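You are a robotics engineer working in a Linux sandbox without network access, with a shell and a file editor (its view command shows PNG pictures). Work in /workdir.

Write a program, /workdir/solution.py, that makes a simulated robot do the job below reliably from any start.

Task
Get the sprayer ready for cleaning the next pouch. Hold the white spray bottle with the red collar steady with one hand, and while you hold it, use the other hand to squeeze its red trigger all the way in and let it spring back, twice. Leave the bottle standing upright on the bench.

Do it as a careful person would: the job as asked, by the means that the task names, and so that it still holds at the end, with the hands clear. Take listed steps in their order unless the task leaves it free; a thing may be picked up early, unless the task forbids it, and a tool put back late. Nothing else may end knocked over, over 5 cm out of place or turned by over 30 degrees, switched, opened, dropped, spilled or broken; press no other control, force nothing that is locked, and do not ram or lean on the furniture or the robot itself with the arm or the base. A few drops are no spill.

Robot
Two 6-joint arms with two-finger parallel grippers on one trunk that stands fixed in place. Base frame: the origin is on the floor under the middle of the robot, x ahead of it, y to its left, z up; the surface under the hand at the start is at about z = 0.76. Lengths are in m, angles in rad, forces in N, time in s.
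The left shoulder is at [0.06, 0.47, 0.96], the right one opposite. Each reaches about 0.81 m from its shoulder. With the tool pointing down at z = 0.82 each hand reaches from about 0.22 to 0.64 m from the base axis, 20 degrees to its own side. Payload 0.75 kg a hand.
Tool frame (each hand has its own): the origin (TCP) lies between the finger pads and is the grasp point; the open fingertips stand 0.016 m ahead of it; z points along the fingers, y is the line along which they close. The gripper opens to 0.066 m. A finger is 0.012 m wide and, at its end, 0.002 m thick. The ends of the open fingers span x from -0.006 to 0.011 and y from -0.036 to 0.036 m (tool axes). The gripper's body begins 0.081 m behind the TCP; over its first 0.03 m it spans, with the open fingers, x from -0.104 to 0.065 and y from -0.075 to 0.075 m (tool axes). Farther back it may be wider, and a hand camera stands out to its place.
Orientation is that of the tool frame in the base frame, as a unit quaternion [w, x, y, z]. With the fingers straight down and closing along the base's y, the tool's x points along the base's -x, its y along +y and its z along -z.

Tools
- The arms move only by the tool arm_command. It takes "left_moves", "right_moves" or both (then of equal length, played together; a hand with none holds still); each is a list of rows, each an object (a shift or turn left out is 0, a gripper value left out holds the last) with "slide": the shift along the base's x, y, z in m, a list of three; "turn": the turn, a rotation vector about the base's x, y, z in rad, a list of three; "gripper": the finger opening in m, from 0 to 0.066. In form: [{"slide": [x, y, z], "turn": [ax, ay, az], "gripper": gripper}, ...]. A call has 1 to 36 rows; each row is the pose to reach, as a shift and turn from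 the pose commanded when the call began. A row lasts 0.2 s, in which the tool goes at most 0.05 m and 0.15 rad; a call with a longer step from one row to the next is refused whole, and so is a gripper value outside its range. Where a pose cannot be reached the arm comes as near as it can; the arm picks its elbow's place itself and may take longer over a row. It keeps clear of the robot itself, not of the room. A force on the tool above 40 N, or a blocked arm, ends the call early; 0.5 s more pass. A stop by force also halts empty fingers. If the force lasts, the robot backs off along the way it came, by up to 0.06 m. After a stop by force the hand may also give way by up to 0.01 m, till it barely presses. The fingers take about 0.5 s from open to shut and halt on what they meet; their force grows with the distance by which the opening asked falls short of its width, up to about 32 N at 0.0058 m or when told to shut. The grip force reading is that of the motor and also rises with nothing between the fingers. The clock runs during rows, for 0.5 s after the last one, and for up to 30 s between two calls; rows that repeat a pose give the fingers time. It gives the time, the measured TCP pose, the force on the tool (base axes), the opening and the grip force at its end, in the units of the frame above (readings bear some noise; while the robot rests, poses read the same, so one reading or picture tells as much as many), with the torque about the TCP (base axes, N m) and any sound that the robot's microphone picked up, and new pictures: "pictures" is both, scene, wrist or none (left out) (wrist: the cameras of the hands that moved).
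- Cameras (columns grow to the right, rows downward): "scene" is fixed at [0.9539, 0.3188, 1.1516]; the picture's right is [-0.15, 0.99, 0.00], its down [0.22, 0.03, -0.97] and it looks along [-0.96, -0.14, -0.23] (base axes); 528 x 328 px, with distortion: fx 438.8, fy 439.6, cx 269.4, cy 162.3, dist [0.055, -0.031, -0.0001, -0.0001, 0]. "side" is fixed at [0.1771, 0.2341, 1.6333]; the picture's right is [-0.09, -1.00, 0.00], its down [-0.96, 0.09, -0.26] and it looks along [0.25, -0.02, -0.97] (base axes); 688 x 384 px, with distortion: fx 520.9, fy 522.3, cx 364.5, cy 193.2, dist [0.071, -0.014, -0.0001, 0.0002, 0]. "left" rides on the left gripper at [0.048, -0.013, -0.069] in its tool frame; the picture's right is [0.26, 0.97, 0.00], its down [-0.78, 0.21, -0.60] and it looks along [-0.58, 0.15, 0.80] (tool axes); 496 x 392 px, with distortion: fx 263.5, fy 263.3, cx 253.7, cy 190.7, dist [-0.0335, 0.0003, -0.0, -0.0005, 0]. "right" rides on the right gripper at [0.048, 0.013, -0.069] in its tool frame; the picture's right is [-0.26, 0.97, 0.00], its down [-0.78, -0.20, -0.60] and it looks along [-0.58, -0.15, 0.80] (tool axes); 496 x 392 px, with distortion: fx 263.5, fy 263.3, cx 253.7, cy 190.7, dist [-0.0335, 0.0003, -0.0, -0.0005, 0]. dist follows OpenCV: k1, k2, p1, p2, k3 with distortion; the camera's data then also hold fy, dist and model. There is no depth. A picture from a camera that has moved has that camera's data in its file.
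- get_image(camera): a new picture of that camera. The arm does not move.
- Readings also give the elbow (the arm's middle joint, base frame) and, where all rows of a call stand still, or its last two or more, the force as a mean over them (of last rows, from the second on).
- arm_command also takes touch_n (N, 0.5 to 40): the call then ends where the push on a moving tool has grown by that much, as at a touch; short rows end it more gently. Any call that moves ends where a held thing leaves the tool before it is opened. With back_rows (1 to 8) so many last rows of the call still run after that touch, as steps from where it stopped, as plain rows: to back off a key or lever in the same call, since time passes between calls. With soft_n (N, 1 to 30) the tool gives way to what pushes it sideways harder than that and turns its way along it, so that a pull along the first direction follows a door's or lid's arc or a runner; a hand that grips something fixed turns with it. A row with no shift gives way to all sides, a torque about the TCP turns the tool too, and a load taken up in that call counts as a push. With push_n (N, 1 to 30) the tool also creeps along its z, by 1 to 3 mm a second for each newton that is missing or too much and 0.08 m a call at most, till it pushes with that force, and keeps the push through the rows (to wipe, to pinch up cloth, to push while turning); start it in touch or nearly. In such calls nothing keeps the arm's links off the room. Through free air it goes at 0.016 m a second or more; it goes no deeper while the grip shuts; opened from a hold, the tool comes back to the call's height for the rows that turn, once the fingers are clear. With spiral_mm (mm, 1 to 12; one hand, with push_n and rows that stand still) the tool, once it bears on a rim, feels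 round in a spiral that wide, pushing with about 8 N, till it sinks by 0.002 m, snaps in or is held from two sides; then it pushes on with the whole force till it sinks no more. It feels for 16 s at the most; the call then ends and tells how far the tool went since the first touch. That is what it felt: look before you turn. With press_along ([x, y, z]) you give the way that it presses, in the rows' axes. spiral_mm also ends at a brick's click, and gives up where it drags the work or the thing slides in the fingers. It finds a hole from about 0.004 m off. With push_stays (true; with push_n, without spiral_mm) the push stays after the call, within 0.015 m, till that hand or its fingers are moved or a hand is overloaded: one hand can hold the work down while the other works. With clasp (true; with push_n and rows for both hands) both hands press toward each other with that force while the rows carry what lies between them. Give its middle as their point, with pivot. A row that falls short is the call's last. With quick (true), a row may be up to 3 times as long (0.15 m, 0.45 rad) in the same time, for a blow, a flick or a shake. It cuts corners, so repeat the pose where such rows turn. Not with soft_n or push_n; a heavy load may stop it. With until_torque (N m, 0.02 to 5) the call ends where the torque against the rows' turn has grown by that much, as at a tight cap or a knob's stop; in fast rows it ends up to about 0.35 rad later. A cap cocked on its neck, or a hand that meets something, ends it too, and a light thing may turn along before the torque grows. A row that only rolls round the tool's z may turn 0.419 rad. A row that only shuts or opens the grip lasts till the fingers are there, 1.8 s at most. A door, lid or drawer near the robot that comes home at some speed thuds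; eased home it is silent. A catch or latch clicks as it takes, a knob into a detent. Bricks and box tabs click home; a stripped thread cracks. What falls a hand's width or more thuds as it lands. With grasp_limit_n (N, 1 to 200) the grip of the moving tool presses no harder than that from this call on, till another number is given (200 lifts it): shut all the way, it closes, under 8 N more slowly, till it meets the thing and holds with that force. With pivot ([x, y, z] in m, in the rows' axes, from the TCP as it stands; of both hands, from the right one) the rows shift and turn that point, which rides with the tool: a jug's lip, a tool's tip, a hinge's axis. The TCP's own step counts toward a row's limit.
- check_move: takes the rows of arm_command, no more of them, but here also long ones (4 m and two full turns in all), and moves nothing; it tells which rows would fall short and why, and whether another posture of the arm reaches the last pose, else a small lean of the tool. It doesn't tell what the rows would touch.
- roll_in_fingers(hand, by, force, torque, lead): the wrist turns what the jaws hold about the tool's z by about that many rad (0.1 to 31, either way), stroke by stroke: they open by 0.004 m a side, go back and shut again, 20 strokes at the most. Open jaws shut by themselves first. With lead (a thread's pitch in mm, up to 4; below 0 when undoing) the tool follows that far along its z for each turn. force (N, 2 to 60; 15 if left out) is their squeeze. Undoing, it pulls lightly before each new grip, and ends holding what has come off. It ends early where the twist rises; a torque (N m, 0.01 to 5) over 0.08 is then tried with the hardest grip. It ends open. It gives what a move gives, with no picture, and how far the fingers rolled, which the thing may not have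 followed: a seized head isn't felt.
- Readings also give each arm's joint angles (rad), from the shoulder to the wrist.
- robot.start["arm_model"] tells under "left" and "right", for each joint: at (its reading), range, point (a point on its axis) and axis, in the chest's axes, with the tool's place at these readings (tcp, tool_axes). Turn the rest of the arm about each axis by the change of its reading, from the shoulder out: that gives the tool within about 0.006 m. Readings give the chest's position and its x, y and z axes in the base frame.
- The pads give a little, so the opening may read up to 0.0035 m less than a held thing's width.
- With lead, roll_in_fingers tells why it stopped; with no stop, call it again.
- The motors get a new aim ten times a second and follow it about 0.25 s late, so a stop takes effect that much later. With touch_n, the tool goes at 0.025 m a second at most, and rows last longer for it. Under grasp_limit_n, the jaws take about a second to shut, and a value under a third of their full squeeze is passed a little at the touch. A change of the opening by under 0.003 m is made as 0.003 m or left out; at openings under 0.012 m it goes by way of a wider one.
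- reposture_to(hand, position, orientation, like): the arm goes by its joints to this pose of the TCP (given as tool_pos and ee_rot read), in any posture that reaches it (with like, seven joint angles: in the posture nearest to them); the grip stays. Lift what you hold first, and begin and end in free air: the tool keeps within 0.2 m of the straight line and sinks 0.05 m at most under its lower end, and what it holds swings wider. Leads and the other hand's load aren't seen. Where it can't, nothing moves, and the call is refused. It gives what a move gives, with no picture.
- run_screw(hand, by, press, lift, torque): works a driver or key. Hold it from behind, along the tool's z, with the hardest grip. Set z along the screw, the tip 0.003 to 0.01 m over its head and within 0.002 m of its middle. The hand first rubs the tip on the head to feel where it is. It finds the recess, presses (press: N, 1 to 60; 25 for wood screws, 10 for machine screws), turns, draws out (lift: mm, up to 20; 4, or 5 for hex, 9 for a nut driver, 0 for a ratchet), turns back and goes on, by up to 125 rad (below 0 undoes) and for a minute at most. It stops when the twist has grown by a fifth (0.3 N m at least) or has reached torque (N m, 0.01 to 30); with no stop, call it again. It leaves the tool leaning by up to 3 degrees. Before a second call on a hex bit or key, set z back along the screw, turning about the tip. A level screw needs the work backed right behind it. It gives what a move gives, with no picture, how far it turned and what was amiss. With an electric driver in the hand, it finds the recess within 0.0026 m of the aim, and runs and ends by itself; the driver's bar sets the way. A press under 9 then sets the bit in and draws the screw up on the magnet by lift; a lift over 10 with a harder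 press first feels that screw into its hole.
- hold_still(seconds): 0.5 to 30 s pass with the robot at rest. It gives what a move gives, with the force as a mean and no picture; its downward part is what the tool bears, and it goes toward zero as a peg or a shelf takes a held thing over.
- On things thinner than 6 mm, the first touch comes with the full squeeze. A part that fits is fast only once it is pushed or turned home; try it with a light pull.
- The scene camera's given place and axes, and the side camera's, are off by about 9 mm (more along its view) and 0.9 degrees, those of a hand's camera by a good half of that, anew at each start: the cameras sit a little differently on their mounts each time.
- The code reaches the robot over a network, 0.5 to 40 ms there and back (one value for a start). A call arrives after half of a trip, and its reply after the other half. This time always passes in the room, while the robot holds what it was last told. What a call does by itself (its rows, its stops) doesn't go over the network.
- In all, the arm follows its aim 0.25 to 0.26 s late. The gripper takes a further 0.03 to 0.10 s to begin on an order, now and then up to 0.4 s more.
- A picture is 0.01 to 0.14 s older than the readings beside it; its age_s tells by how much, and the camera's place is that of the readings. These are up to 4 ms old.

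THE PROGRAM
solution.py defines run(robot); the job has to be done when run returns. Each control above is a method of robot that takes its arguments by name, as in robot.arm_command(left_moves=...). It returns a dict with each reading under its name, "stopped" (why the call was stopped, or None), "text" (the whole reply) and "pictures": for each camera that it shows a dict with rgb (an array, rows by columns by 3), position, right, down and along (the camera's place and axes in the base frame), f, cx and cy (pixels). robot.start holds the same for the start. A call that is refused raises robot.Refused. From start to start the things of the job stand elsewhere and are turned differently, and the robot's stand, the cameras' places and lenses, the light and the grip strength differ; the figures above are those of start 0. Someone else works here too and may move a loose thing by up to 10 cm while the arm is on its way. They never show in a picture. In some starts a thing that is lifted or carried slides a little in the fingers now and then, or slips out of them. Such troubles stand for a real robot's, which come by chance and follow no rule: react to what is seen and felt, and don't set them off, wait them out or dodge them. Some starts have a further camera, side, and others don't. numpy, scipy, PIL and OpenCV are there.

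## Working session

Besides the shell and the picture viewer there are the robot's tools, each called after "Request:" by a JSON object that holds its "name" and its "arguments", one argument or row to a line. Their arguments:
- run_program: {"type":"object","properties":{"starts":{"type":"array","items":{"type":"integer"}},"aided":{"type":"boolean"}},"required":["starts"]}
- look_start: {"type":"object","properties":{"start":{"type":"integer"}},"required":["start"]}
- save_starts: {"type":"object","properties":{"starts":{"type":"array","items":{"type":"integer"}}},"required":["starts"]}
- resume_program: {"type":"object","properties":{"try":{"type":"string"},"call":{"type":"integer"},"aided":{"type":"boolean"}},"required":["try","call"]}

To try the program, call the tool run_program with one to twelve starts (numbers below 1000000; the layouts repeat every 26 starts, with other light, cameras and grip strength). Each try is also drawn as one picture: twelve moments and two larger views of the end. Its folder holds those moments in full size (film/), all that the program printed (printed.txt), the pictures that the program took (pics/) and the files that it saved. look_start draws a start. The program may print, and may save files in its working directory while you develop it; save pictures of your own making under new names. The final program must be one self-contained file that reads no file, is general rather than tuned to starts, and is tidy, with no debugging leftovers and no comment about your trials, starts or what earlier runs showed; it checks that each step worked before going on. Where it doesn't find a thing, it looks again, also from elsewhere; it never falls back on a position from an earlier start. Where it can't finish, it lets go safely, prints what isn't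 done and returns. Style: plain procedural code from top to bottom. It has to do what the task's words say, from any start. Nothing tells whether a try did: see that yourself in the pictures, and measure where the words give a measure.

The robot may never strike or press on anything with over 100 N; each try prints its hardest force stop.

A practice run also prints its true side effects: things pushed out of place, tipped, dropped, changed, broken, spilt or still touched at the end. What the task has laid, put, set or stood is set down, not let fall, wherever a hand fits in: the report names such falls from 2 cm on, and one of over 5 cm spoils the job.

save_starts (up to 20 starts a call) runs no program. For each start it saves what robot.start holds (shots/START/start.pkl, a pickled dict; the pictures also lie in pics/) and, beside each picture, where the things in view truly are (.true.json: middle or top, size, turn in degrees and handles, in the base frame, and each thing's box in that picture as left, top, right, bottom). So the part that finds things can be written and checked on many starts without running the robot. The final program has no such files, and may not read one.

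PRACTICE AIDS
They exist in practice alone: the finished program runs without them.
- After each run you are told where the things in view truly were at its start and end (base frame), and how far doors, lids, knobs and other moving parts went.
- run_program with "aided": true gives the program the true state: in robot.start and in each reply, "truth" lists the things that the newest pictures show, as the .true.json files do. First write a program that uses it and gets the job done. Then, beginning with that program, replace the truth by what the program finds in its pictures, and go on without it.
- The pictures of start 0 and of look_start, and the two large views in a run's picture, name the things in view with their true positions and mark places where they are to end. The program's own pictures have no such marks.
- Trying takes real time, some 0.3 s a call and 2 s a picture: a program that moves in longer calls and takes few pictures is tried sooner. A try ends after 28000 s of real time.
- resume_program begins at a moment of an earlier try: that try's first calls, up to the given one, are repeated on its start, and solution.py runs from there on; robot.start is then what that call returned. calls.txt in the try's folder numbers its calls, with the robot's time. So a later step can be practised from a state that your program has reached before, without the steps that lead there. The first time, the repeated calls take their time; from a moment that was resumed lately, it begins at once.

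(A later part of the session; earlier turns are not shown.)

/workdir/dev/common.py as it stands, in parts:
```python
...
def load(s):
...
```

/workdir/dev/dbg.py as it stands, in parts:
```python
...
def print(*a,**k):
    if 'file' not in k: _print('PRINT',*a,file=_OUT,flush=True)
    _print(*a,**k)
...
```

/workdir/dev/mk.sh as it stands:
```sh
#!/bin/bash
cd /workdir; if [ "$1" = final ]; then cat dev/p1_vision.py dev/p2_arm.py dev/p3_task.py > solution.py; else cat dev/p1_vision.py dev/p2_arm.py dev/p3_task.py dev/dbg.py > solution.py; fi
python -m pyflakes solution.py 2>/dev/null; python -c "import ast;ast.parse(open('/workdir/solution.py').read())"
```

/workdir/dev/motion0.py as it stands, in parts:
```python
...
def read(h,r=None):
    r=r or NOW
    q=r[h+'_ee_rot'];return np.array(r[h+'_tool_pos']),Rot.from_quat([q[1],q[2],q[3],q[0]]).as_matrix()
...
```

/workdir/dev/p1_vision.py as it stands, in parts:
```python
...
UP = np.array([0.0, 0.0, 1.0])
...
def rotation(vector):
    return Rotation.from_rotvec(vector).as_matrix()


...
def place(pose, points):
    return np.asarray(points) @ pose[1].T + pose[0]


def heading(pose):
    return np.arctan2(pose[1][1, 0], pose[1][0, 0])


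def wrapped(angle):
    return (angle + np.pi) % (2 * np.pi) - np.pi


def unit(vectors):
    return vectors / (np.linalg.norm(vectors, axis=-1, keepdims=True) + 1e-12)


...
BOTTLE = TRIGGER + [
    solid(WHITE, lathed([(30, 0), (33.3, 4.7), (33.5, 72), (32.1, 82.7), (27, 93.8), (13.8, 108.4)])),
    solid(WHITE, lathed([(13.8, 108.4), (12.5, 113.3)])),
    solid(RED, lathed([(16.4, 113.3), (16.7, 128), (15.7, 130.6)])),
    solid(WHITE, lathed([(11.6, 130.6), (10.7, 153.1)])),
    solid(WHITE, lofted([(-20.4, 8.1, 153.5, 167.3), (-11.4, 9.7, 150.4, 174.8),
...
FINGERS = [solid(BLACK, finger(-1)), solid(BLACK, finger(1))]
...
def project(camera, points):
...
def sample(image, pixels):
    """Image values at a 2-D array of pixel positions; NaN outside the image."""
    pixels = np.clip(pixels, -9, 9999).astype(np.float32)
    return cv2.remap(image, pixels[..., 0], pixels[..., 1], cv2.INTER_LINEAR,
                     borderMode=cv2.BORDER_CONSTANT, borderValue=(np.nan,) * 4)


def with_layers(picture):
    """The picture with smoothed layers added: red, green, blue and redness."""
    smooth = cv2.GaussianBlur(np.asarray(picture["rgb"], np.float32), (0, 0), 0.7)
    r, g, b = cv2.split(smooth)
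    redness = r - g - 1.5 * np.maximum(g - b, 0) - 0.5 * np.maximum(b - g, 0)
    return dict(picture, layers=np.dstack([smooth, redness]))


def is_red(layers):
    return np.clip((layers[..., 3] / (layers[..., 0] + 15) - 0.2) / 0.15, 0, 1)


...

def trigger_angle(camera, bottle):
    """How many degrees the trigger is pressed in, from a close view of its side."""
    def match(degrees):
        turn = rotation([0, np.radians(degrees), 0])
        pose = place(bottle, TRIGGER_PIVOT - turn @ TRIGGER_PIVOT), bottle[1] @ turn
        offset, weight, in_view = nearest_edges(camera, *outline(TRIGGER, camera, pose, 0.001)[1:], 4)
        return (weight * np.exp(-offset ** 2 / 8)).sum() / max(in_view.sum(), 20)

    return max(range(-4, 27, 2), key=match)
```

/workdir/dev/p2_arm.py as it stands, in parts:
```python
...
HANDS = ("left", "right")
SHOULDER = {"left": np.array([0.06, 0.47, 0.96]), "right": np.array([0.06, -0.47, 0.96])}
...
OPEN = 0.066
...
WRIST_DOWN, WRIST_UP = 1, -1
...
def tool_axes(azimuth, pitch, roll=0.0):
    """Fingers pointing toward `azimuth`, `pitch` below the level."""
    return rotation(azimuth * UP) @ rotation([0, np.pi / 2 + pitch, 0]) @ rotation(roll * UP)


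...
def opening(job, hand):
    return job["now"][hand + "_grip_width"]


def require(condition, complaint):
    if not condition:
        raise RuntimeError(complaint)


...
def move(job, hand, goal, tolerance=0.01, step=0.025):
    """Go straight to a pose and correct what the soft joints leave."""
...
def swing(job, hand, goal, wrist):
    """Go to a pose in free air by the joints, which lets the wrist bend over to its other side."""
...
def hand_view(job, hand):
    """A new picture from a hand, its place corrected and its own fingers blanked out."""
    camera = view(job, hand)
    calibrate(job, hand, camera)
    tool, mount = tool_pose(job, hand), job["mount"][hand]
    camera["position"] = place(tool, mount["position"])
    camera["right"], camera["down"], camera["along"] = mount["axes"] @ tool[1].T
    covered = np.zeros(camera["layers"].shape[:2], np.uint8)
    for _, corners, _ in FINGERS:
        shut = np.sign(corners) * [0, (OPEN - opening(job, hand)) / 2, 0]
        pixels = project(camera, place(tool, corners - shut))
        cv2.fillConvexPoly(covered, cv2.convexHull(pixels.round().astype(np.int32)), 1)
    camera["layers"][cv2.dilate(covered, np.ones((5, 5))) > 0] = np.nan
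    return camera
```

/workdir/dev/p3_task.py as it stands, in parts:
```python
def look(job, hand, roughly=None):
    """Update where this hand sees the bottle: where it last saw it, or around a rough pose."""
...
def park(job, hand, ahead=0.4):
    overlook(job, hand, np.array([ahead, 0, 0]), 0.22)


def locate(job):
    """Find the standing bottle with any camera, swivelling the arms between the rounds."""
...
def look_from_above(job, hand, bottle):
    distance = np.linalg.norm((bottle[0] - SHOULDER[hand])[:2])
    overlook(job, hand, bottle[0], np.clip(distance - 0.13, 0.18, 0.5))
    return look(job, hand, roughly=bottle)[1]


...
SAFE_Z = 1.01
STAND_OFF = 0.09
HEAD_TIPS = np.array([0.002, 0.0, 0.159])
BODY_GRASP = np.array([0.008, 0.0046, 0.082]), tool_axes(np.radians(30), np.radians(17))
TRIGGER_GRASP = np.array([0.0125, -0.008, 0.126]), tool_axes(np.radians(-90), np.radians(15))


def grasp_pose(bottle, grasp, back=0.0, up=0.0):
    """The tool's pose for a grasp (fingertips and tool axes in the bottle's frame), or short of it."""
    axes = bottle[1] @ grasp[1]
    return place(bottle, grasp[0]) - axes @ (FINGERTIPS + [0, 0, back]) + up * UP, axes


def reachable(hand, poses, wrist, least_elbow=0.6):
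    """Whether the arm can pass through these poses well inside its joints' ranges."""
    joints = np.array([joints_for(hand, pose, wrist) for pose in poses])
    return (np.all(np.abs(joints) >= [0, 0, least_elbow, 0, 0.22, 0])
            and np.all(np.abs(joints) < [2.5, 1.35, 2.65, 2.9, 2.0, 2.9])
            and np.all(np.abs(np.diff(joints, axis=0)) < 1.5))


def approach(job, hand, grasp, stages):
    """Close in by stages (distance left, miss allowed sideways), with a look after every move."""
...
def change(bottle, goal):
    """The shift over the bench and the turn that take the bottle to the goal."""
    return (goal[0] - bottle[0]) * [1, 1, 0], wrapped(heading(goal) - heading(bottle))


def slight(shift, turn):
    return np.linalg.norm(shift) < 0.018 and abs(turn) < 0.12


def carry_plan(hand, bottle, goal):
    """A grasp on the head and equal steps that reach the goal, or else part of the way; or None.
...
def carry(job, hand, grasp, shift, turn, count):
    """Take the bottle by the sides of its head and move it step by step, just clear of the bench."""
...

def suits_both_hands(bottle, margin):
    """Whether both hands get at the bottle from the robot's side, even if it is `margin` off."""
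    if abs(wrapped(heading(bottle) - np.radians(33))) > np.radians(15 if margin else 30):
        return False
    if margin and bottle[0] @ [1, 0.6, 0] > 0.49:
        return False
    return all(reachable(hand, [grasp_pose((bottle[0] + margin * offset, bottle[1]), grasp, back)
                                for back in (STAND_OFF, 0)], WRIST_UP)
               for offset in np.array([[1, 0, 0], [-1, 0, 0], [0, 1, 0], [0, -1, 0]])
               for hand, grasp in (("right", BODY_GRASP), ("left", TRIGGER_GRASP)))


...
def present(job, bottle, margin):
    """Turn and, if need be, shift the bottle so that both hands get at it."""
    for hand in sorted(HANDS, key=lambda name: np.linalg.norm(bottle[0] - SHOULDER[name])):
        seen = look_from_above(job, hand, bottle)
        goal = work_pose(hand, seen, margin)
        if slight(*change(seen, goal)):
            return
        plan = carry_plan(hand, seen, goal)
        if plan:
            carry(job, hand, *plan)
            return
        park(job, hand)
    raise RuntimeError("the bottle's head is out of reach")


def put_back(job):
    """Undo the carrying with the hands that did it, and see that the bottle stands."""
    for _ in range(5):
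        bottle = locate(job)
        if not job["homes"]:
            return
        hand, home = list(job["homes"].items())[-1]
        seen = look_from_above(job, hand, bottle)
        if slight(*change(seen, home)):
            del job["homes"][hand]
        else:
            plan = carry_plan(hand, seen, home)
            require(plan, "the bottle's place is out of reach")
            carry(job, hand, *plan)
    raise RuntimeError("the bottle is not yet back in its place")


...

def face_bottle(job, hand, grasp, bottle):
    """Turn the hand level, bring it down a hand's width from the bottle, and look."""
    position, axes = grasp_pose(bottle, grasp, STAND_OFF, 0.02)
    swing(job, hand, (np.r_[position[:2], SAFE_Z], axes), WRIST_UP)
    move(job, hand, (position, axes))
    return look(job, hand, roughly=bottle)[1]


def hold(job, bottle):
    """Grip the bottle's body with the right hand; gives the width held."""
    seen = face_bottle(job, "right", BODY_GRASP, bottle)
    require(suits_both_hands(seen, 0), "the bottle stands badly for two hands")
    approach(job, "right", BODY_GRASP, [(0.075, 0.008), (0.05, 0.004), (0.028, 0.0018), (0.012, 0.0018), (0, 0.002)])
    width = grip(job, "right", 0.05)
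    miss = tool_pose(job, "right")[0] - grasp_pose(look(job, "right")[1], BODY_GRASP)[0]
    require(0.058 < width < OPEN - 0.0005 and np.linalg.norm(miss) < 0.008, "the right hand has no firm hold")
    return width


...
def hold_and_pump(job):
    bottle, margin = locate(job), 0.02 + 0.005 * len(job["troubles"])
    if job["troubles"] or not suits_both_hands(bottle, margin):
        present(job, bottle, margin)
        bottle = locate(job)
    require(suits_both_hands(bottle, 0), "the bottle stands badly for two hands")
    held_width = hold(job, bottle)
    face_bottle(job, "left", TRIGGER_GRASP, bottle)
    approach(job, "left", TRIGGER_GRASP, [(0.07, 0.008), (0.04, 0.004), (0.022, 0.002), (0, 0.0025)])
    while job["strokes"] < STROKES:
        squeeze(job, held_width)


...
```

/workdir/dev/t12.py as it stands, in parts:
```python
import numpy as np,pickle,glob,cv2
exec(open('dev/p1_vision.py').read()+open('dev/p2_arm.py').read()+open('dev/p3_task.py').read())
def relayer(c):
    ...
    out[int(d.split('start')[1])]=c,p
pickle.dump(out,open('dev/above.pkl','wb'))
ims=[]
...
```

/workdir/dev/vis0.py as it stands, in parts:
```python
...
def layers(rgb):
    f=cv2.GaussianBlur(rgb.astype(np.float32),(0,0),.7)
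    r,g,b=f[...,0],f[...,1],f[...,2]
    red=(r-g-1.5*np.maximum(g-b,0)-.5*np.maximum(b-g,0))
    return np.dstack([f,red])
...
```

View /tmp/a.png

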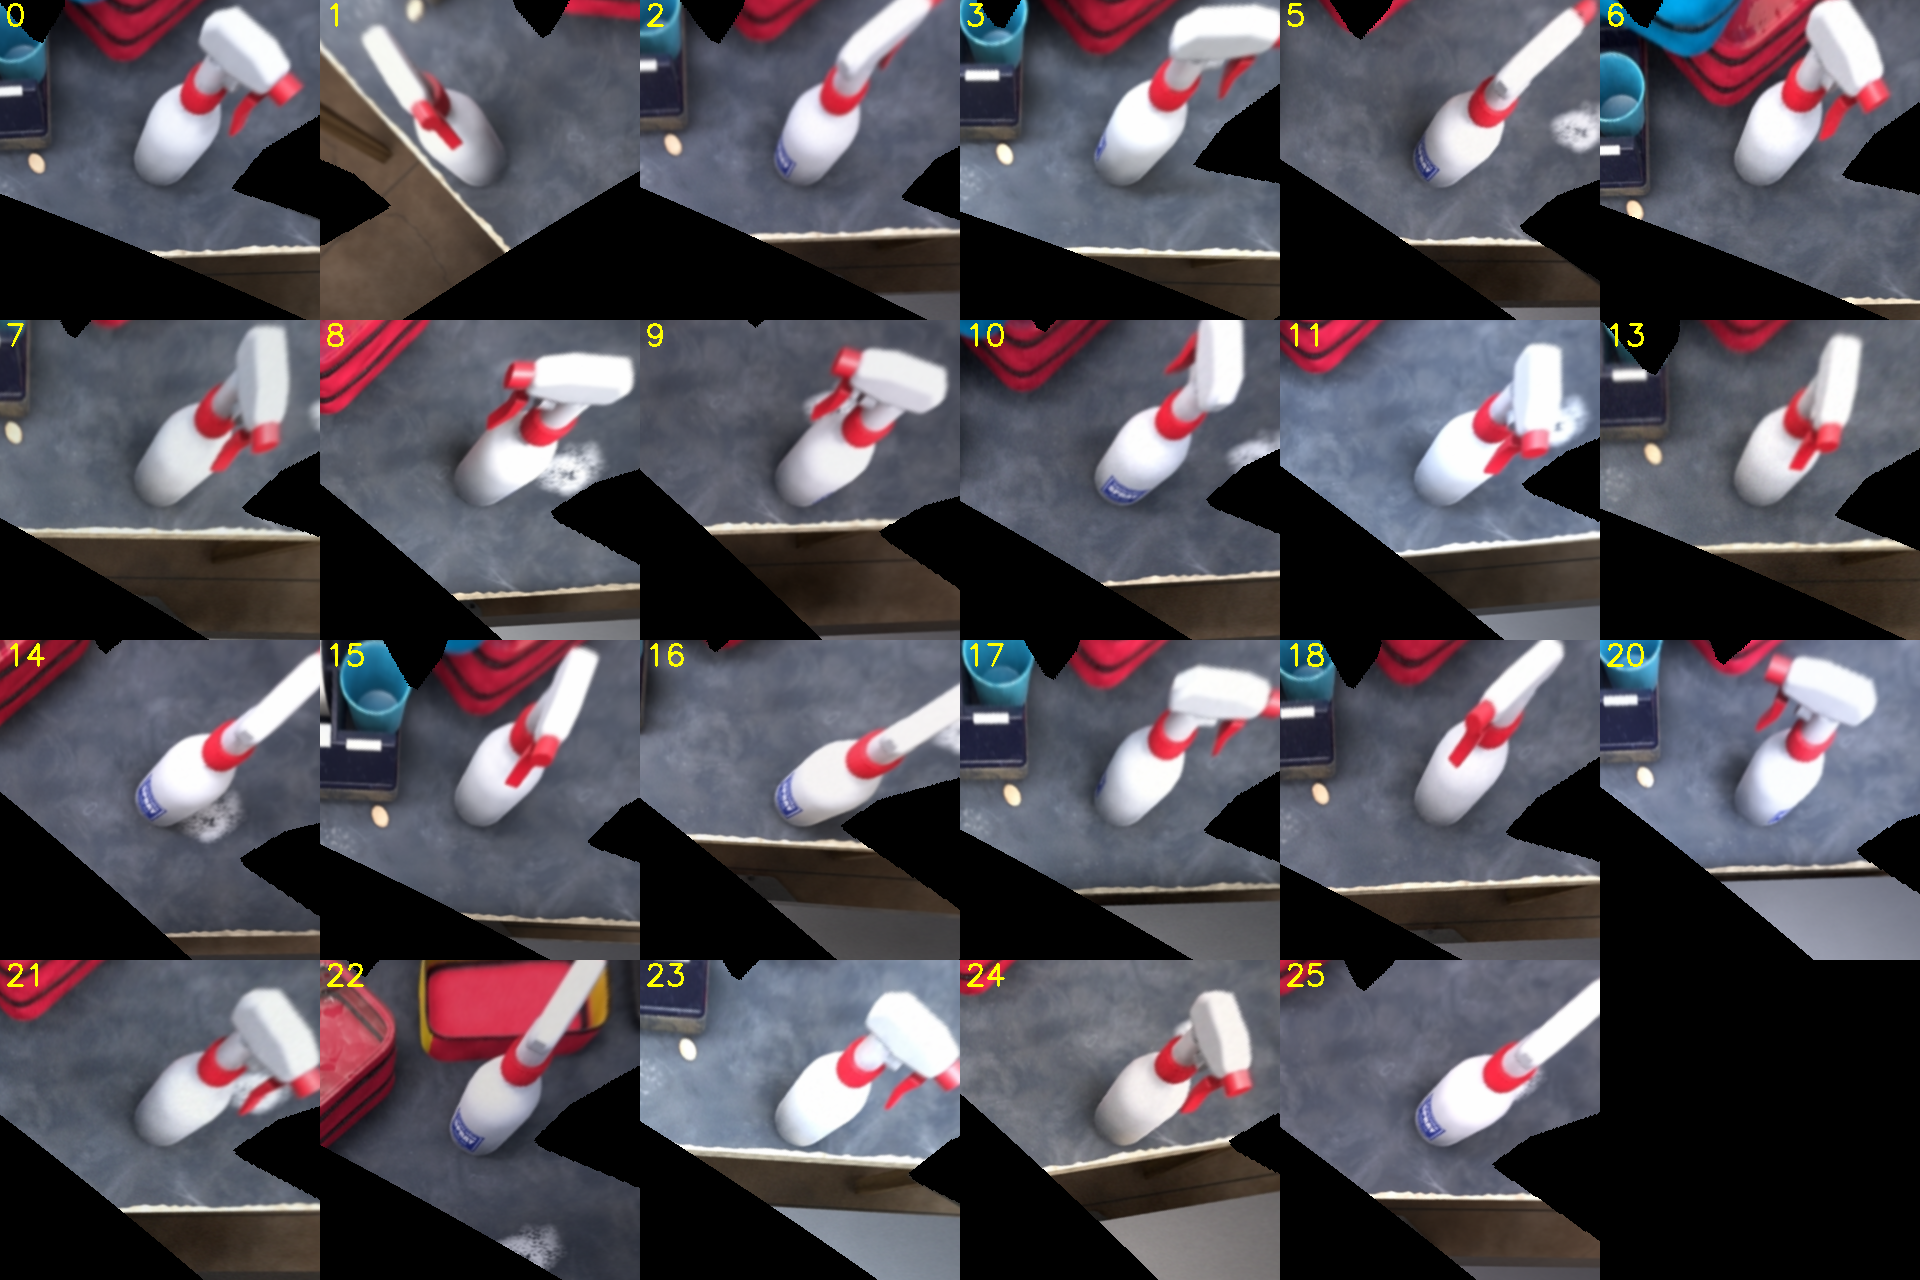

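```bash
cd /workdir; cp -r dev /tmp/dev_bak_013; python - <<'E'
import re
p=open('dev/p1_vision.py').read()
p=p.replace('''def is_red(layers):''','''def blank_out(camera, parts, border):
    """Hide convex parts, given by their corners, in the picture's layers."""
    covered = np.zeros(camera["layers"].shape[:2], np.uint8)
    for corners in parts:
        cv2.fillConvexPoly(covered, cv2.convexHull(project(camera, corners).round().astype(np.int32)), 1)
    camera["layers"][cv2.dilate(covered, np.ones((2 * border + 1,) * 2)) > 0] = np.nan


def is_red(layers):''')
p=p.replace('''


def trigger_angle(camera, bottle):''','''

def find_obstacles(camera, bottle):
    """Spots around the bottle whose hue is not the bench's: other things, and the floor beyond the edge."""
    blank_out(camera, [place(bottle, corners) for _, corners, _ in BOTTLE], 5)
    steps = np.arange(-0.3, 0.3, 0.005)
    offsets = np.stack(np.meshgrid(steps, steps, 0), -1)[:, :, 0]
    light = np.log(sample(camera["layers"], project(camera, bottle[0] + offsets))[..., :3] + 10)
    hue = light - light.mean(2, keepdims=True)
    bench = np.nanmedian(hue[np.linalg.norm(offsets, axis=2) < 0.08], axis=0)
    odd = (np.linalg.norm(hue - bench, axis=2) > 0.2).astype(np.uint8)
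    return bottle[0] + offsets[cv2.morphologyEx(odd, cv2.MORPH_OPEN, np.ones((3, 3))) > 0]


def trigger_angle(camera, bottle):''')
open('dev/p1_vision.py','w').write(p)
p=open('dev/p2_arm.py').read()
i=p.index('    covered = np.zeros(')
p=p[:i]+'''    shut = [0, (OPEN - opening(job, hand)) / 2, 0]
    blank_out(camera, [place(tool, corners - np.sign(corners) * shut) for _, corners, _ in FINGERS], 2)
    return camera
'''
open('dev/p2_arm.py','w').write(p)

p=open('dev/p3_task.py').read()
p=p.replace('''BODY_GRASP = np.array([0.008, 0.0046, 0.082]), tool_axes(np.radians(30), np.radians(17))
TRIGGER_GRASP = np.array([0.0125, -0.008, 0.126]), tool_axes(np.radians(-90), np.radians(15))
''','''BODY_GRASP = np.array([0.008, 0.0046, 0.082]), tool_axes(np.radians(30), np.radians(17))
TRIGGER_GRASP = np.array([0.0125, -0.008, 0.126]), tool_axes(np.radians(-90), np.radians(15))
WORK_GRASPS = {"right": BODY_GRASP, "left": TRIGGER_GRASP}
WORK_HEADING = np.radians(32)
''')
i,j=p.index('def suits_both_hands'),p.index('def put_back')
p=p[:i]+'''def suits(hand, bottle):
    """Whether this hand gets at the bottle, from the robot's side, for its part of the work."""
    poses = [grasp_pose(bottle, WORK_GRASPS[hand], back) for back in (STAND_OFF, 0)]
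    return abs(wrapped(heading(bottle) - WORK_HEADING)) < 0.52 and reachable(hand, poses, WRIST_UP)


def suits_both_hands(bottle, margin):
    """Whether the bottle is in the work area in front of the robot and suits both hands with room to spare."""
    offsets = margin * np.array([[1, 0, 0], [-1, 0, 0], [0, 1, 0], [0, -1, 0]])
    return (abs(wrapped(heading(bottle) - WORK_HEADING)) < 0.27 and bottle[0] @ [1, 0.6, 0] < 0.49
            and all(suits(hand, (bottle[0] + offset, bottle[1])) for offset in offsets for hand in HANDS))


def clearance(obstacles, start, shift):
    """The least distance from the obstacles to a straight way."""
    along = np.clip((obstacles - start) @ unit(shift), 0, np.linalg.norm(shift))
    return np.linalg.norm(obstacles - start - along[:, None] * unit(shift), axis=1).min(initial=1)


def work_pose(hand, bottle, obstacles, margin):
    """The nearest pose that suits both hands and has a free way to it, away from the bench's front edge."""
    room = min(0.05, clearance(obstacles, bottle[0], np.zeros(3)) - 0.005)
    shifts = sorted(0.02 * np.array(list(product(range(-8, 6), range(-15, 16), [0]))), key=np.linalg.norm)
    for shift, leeway in product(shifts, (0, -0.14, 0.14)):
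        pose = bottle[0] + shift, bottle[1] @ rotation((WORK_HEADING + leeway - heading(bottle)) * UP)
        if (np.linalg.norm((pose[0] - SHOULDER[hand])[:2]) < 0.535 and (shift[0] >= 0 or pose[0][0] > 0.38)
                and suits_both_hands(pose, margin) and clearance(obstacles, bottle[0], shift) > room):
            return pose
    raise RuntimeError("no free place near the bottle suits both hands")


def present(job, bottle, margin):
    """Turn and, if need be, shift the bottle so that both hands get at it."""
    for hand in sorted(HANDS, key=lambda name: np.linalg.norm(bottle[0] - SHOULDER[name])):
        camera, seen = look_from_above(job, hand, bottle)
        goal = work_pose(hand, seen, find_obstacles(camera, seen), margin)
        if slight(*change(seen, goal)):
            return
        plan = carry_plan(hand, seen, goal)
        if plan:
            carry(job, hand, *plan)
            return
        park(job, hand)
    raise RuntimeError("the bottle's head is out of reach")


'''+p[j:]
p=p.replace('''0.18, 0.5))
    return look(job, hand, roughly=bottle)[1]''','''0.18, 0.5))
    return look(job, hand, roughly=bottle)''')
p=p.replace('''        seen = look_from_above(job, hand, bottle)
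        if slight(*change(seen, home)):''','''        seen = look_from_above(job, hand, bottle)[1]
        if slight(*change(seen, home)):''')
i,j=p.index('def face_bottle'),p.index('    approach(job, "right", BODY_GRASP')
p=p[:i]+'''def face_bottle(job, hand, bottle):
    """Turn the hand level high above the bench, look, and bring it down a hand's width from the bottle."""
    position, axes = grasp_pose(bottle, WORK_GRASPS[hand], STAND_OFF)
    swing(job, hand, (np.r_[position[:2], SAFE_Z], axes), WRIST_UP)
    seen = look(job, hand, roughly=bottle)[1]
    require(suits(hand, seen), f"the bottle stands badly for the {hand} hand")
    position, axes = grasp_pose(seen, WORK_GRASPS[hand], STAND_OFF, 0.02)
    move(job, hand, (np.r_[position[:2], SAFE_Z], axes))
    move(job, hand, (position, axes))
    look(job, hand)


def hold(job, bottle):
    """Grip the bottle's body with the right hand; gives the width held."""
    face_bottle(job, "right", bottle)
'''+p[j:]
p=p.replace('''    bottle, margin = locate(job), 0.02 + 0.005 * len(job["troubles"])''','''    bottle, margin = locate(job), 0.03 + 0.01 * min(len(job["troubles"]), 4)''')
p=p.replace('''    require(suits_both_hands(bottle, 0), "the bottle stands badly for two hands")''','''    require(all(suits(hand, bottle) for hand in HANDS), "the bottle stands badly for two hands")''')
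p=p.replace('''face_bottle(job, "left", TRIGGER_GRASP, bottle)''','''face_bottle(job, "left", bottle)''')
open('dev/p3_task.py','w').write(p)
E
cat > dev/t13.py <<'E'
import numpy as np,pickle,glob,cv2,time
exec(open('dev/p1_vision.py').read()+open('dev/p2_arm.py').read()+open('dev/p3_task.py').read())
out=pickle.load(open('dev/above.pkl','rb'))
ims=[]
for s in sorted(out):
    c,p=out[s];c=with_layers(c)
    blank_out(c,[place(c['tool'],k) for _,k,_ in FINGERS],2)
    g=np.arange(0.2,-0.2,-0.00125);pts=p[0]+np.stack(np.meshgrid(g,g,[0],indexing='ij'),-1)[:,:,0]
    im=np.nan_to_num(sample(c['layers'],project(c,pts))[...,:3]).astype(np.uint8)[...,::-1].copy()
    ob=find_obstacles(c,p)
    px=lambda q:(int((0.2-(q[1]-p[0][1]))/.00125),int((0.2-(q[0]-p[0][0]))/.00125))
    for q in ob: cv2.circle(im,px(q),1,(0,255,0),-1)
    line=f"{s} {c['hand']} {np.round(p[0][:2],3)} room {clearance(ob,p[0],np.zeros(3)):.3f}"
    for m,col in ((0.03,(0,255,255)),(0.05,(255,255,0)),(0.07,(255,0,255))):
        t=time.time()
        try:
            w=work_pose(c['hand'],p,ob,m);w0=work_pose(c['hand'],p,ob[:0],m);cv2.circle(im,px(w[0]),27,col,1)
            pl=carry_plan(c['hand'],p,w)
            line+=f" | {np.round((w[0]-p[0])[:2]*100)} {np.degrees(heading(w)):.0f} {'' if np.allclose(w[0],w0[0]) else 'CHANGED'} {time.time()-t:.1f}s {pl and (round(np.degrees(np.arccos(-pl[0][1][2,2]))), np.allclose(pl[1]*pl[3],change(p,w)[0]),abs(wrapped(pl[2]*pl[3]-change(p,w)[1]))<.01)}".replace('np.','')
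        except RuntimeError as e: line+=' | '+str(e)
    print(line)
    cv2.putText(im,str(s),(5,25),0,1,(0,255,255),2);ims.append(im)
while len(ims)%6: ims.append(ims[0]*0)
cv2.imwrite('/tmp/a.png',np.vstack([np.hstack(ims[i:i+6]) for i in range(0,len(ims),6)]))
E
OPENBLAS_NUM_THREADS=1 python dev/t13.py
```

```text
0 left [0.402 0.191] room 0.116 | [-2. -4.] 24  0.0s (0, True, True_) | [ 0. -6.] 40  0.0s (0, True, True_) | [ 0. -8.] 40  0.1s (0, True, True_)
1 right [ 0.407 -0.117] room 0.056 | [0. 0.] 32  0.0s (0, True, True_) | [0. 0.] 32  0.0s (0, True, True_) | [0. 0.] 32  0.0s (0, True, True_)
2 left [0.342 0.247] room 0.095 | [ 0. -4.] 24  0.0s (0, True, True_) | [ 2. -8.] 24  0.0s (0, True, True_) | [  4. -10.] 24  0.1s (0, True, True_)
3 left [0.402 0.196] room 0.120 | [-2. -2.] 24  0.0s (0, True, True_) | [-2. -4.] 24  0.0s (0, True, True_) | [-2. -6.] 24  0.0s (0, True, True_)
5 left [0.366 0.157] room 0.105 | [0. 0.] 32  0.0s (0, True, True_) | [0. 0.] 24  0.0s (0, True, True_) | [ 0. -2.] 24  0.0s (0, True, True_)
6 left [0.425 0.19 ] room 0.076 | [-4. -2.] 24  0.0s (0, True, True_) | [-4. -4.] 24  0.0s (0, True, True_) | [-4. -6.] 24  0.0s (0, True, True_)
7 left [0.37  0.162] room 0.070 | [0. 0.] 24  0.0s (0, True, True_) | [0. 0.] 24  0.0s (0, True, True_) | [ 2. -2.] 24  0.0s (0, True, True_)
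8 left [0.338 0.04 ] room 0.142 | [0. 0.] 32  0.0s (0, True, True_) | [0. 0.] 32  0.0s (0, True, True_) | [0. 0.] 32  0.0s (0, True, True_)
9 left [0.36  0.014] room 0.060 | [0. 2.] 32  0.4s (30, True, False_) | [0. 2.] 32  0.3s (30, True, False_) | [0. 2.] 32  0.3s (30, True, False_)
10 left [0.376 0.133] room 0.126 | [0. 0.] 32  0.0s (0, True, True_) | [0. 0.] 32  0.0s (0, True, True_) | [0. 0.] 24  0.0s (0, True, True_)
11 left [0.315 0.103] room 0.089 | [0. 0.] 32  0.0s (0, True, True_) | [0. 0.] 24  0.0s (0, True, True_) | [ 0. -2.] 24  0.0s (0, True, True_)
13 left [0.372 0.212] room 0.085 | [ 0. -2.] 24  0.0s (0, True, True_) | [ 0. -6.] 24  0.0s (0, True, True_) | [ 0. -6.] 24  0.0s (0, True, True_)
14 left [0.372 0.016] room 0.170 | [0. 2.] 32  0.1s (10, True, True_) | [0. 2.] 32  0.1s (10, True, True_) | [0. 2.] 32  0.1s (10, True, True_)
15 left [0.356 0.228] room 0.105 | [ 0. -4.] 24  0.0s (0, True, True_) | [ 2. -6.] 24  0.0s (0, True, True_) | [ 4. -8.] 24  0.1s (0, True, True_)
16 left [0.275 0.09 ] room 0.055 | [ 2. -2.] 24  0.0s (0, True, True_) | [ 2. -4.] 24  0.1s (0, True, True_) | [ 2. -4.] 24  0.1s (0, True, True_)
17 left [0.325 0.236] room 0.110 | [ 2. -4.] 24  0.0s (0, True, True_) | [ 4. -6.] 24  0.1s (0, True, True_) | [  4. -10.] 24  0.1s (0, True, True_)
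18 left [0.364 0.201] room 0.106 | [0. 0.] 24  0.0s (0, True, True_) | [ 0. -2.] 24  0.0s (0, True, True_) | [ 2. -6.] 24  0.0s (0, True, True_)
20 left [0.276 0.214] room 0.085 | [ 6. -2.] 24  0.0s (0, True, True_) | [ 8. -4.] 24  0.1s (0, True, True_) | [10. -6.] 24  0.2s (0, True, True_)
21 left [0.345 0.052] room 0.115 | [0. 0.] 32  0.0s (0, True, True_) | [0. 0.] 32  0.0s (0, True, True_) | [0. 0.] 32  0.0s (0, True, True_)
22 left [0.488 0.03 ] room 0.076 | [-6.  6.] 32  0.0s (20, True, True_) | [-6.  6.] 24  0.0s (20, True, True_) | [-6.  6.] 40  0.0s (20, True, True_)
23 left [0.287 0.218] room 0.049 | [ 6. -2.] 24  0.0s (0, True, True_) | [ 8. -4.] 24  0.1s (0, True, True_) | [ 8. -8.] 24  0.1s (0, True, True_)
24 left [0.279 0.112] room 0.050 | [ 0. -2.] 24  0.0s (0, True, True_) | [ 2. -2.] 32  0.0s (0, True, True_) | [ 2. -4.] 32 CHANGED 0.0s (0, True, True_)
25 left [0.348 0.075] room 0.100 | [0. 0.] 32  0.0s (0, True, True_) | [0. 0.] 32  0.0s (0, True, True_) | [0. 0.] 32  0.0s (0, True, True_)
```

View /tmp/a.png

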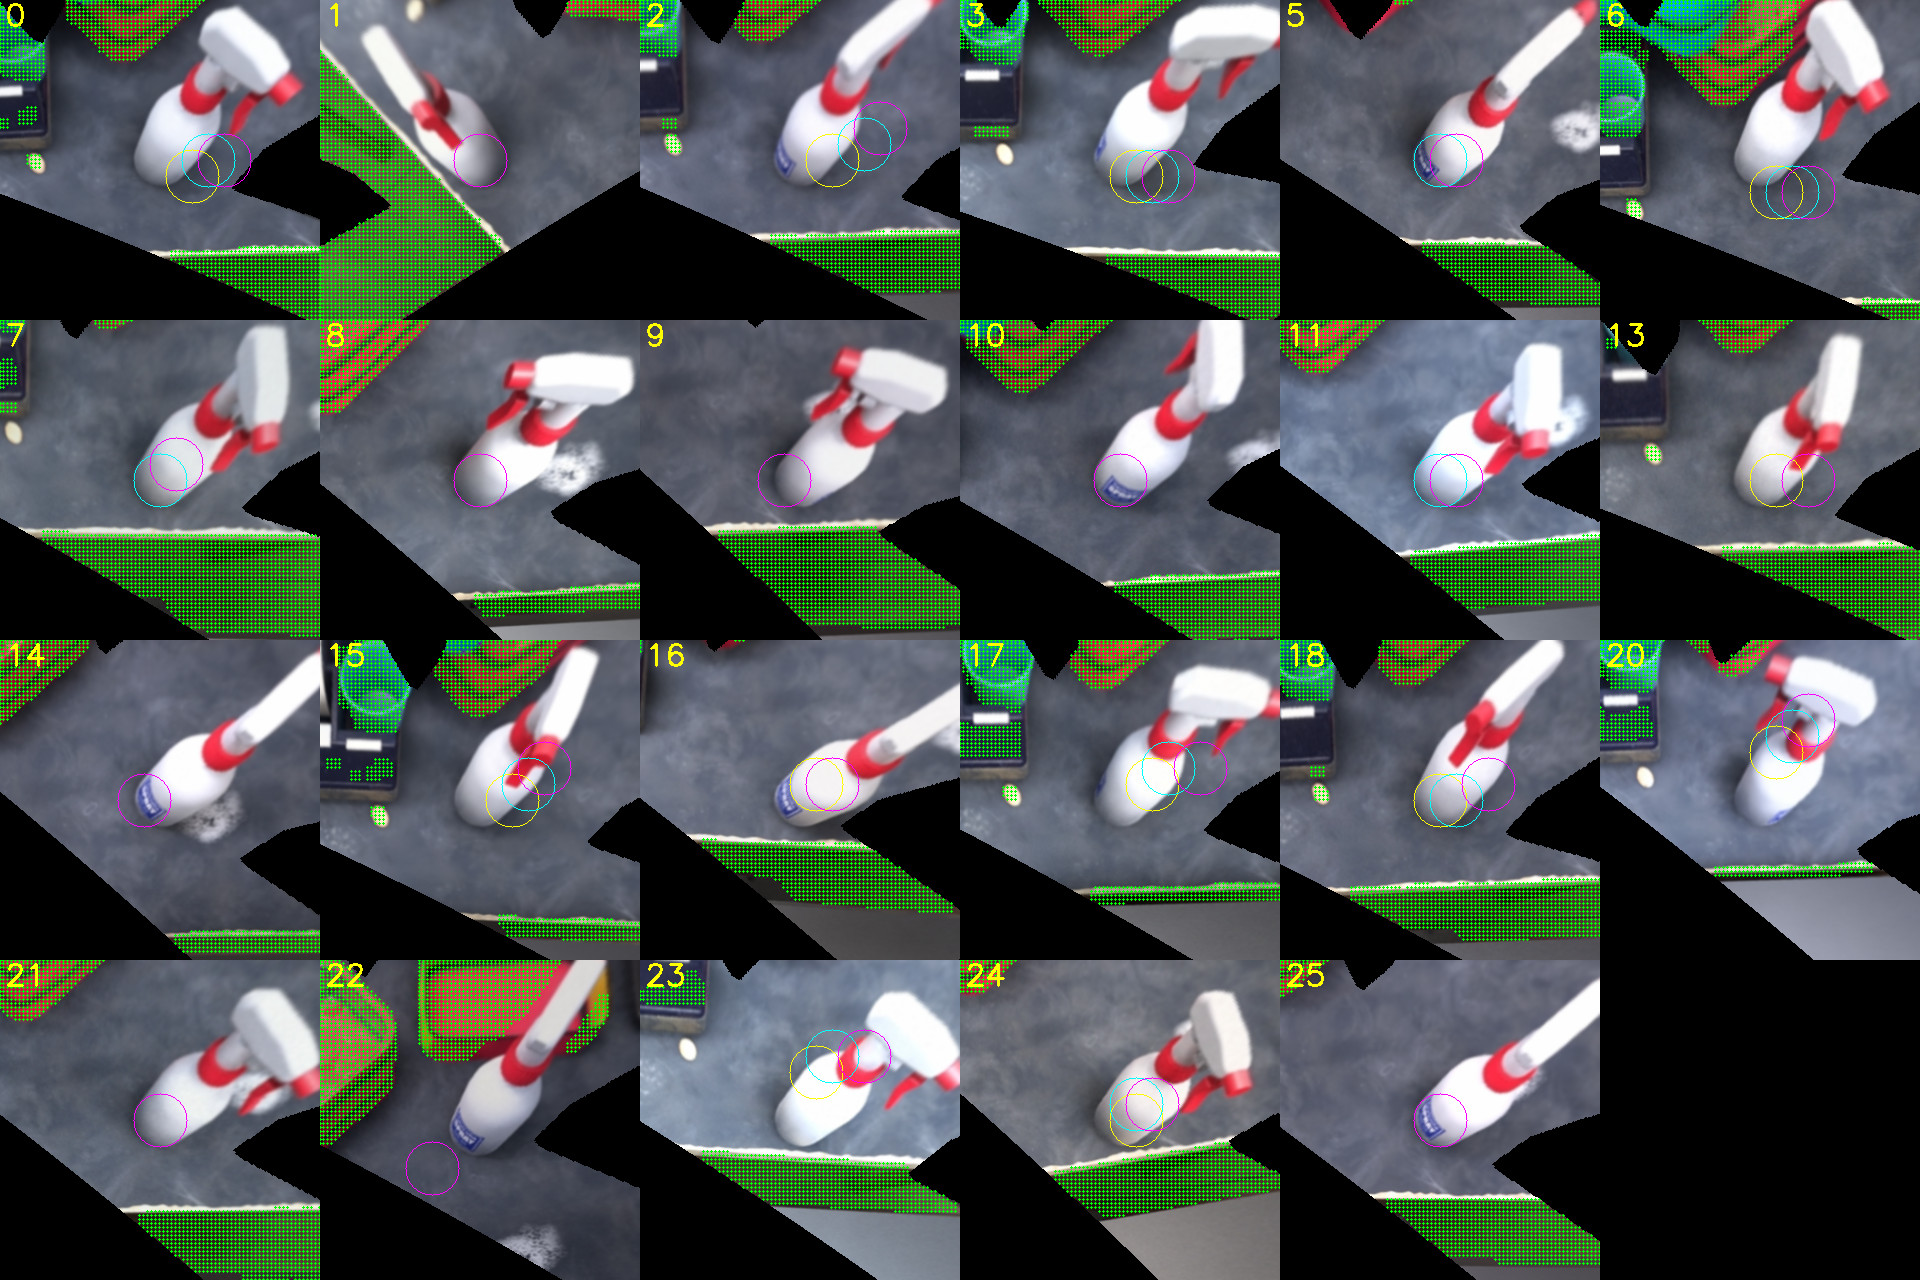

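```bash
cd /workdir; dev/mk.sh
```

```text
(no output)
```

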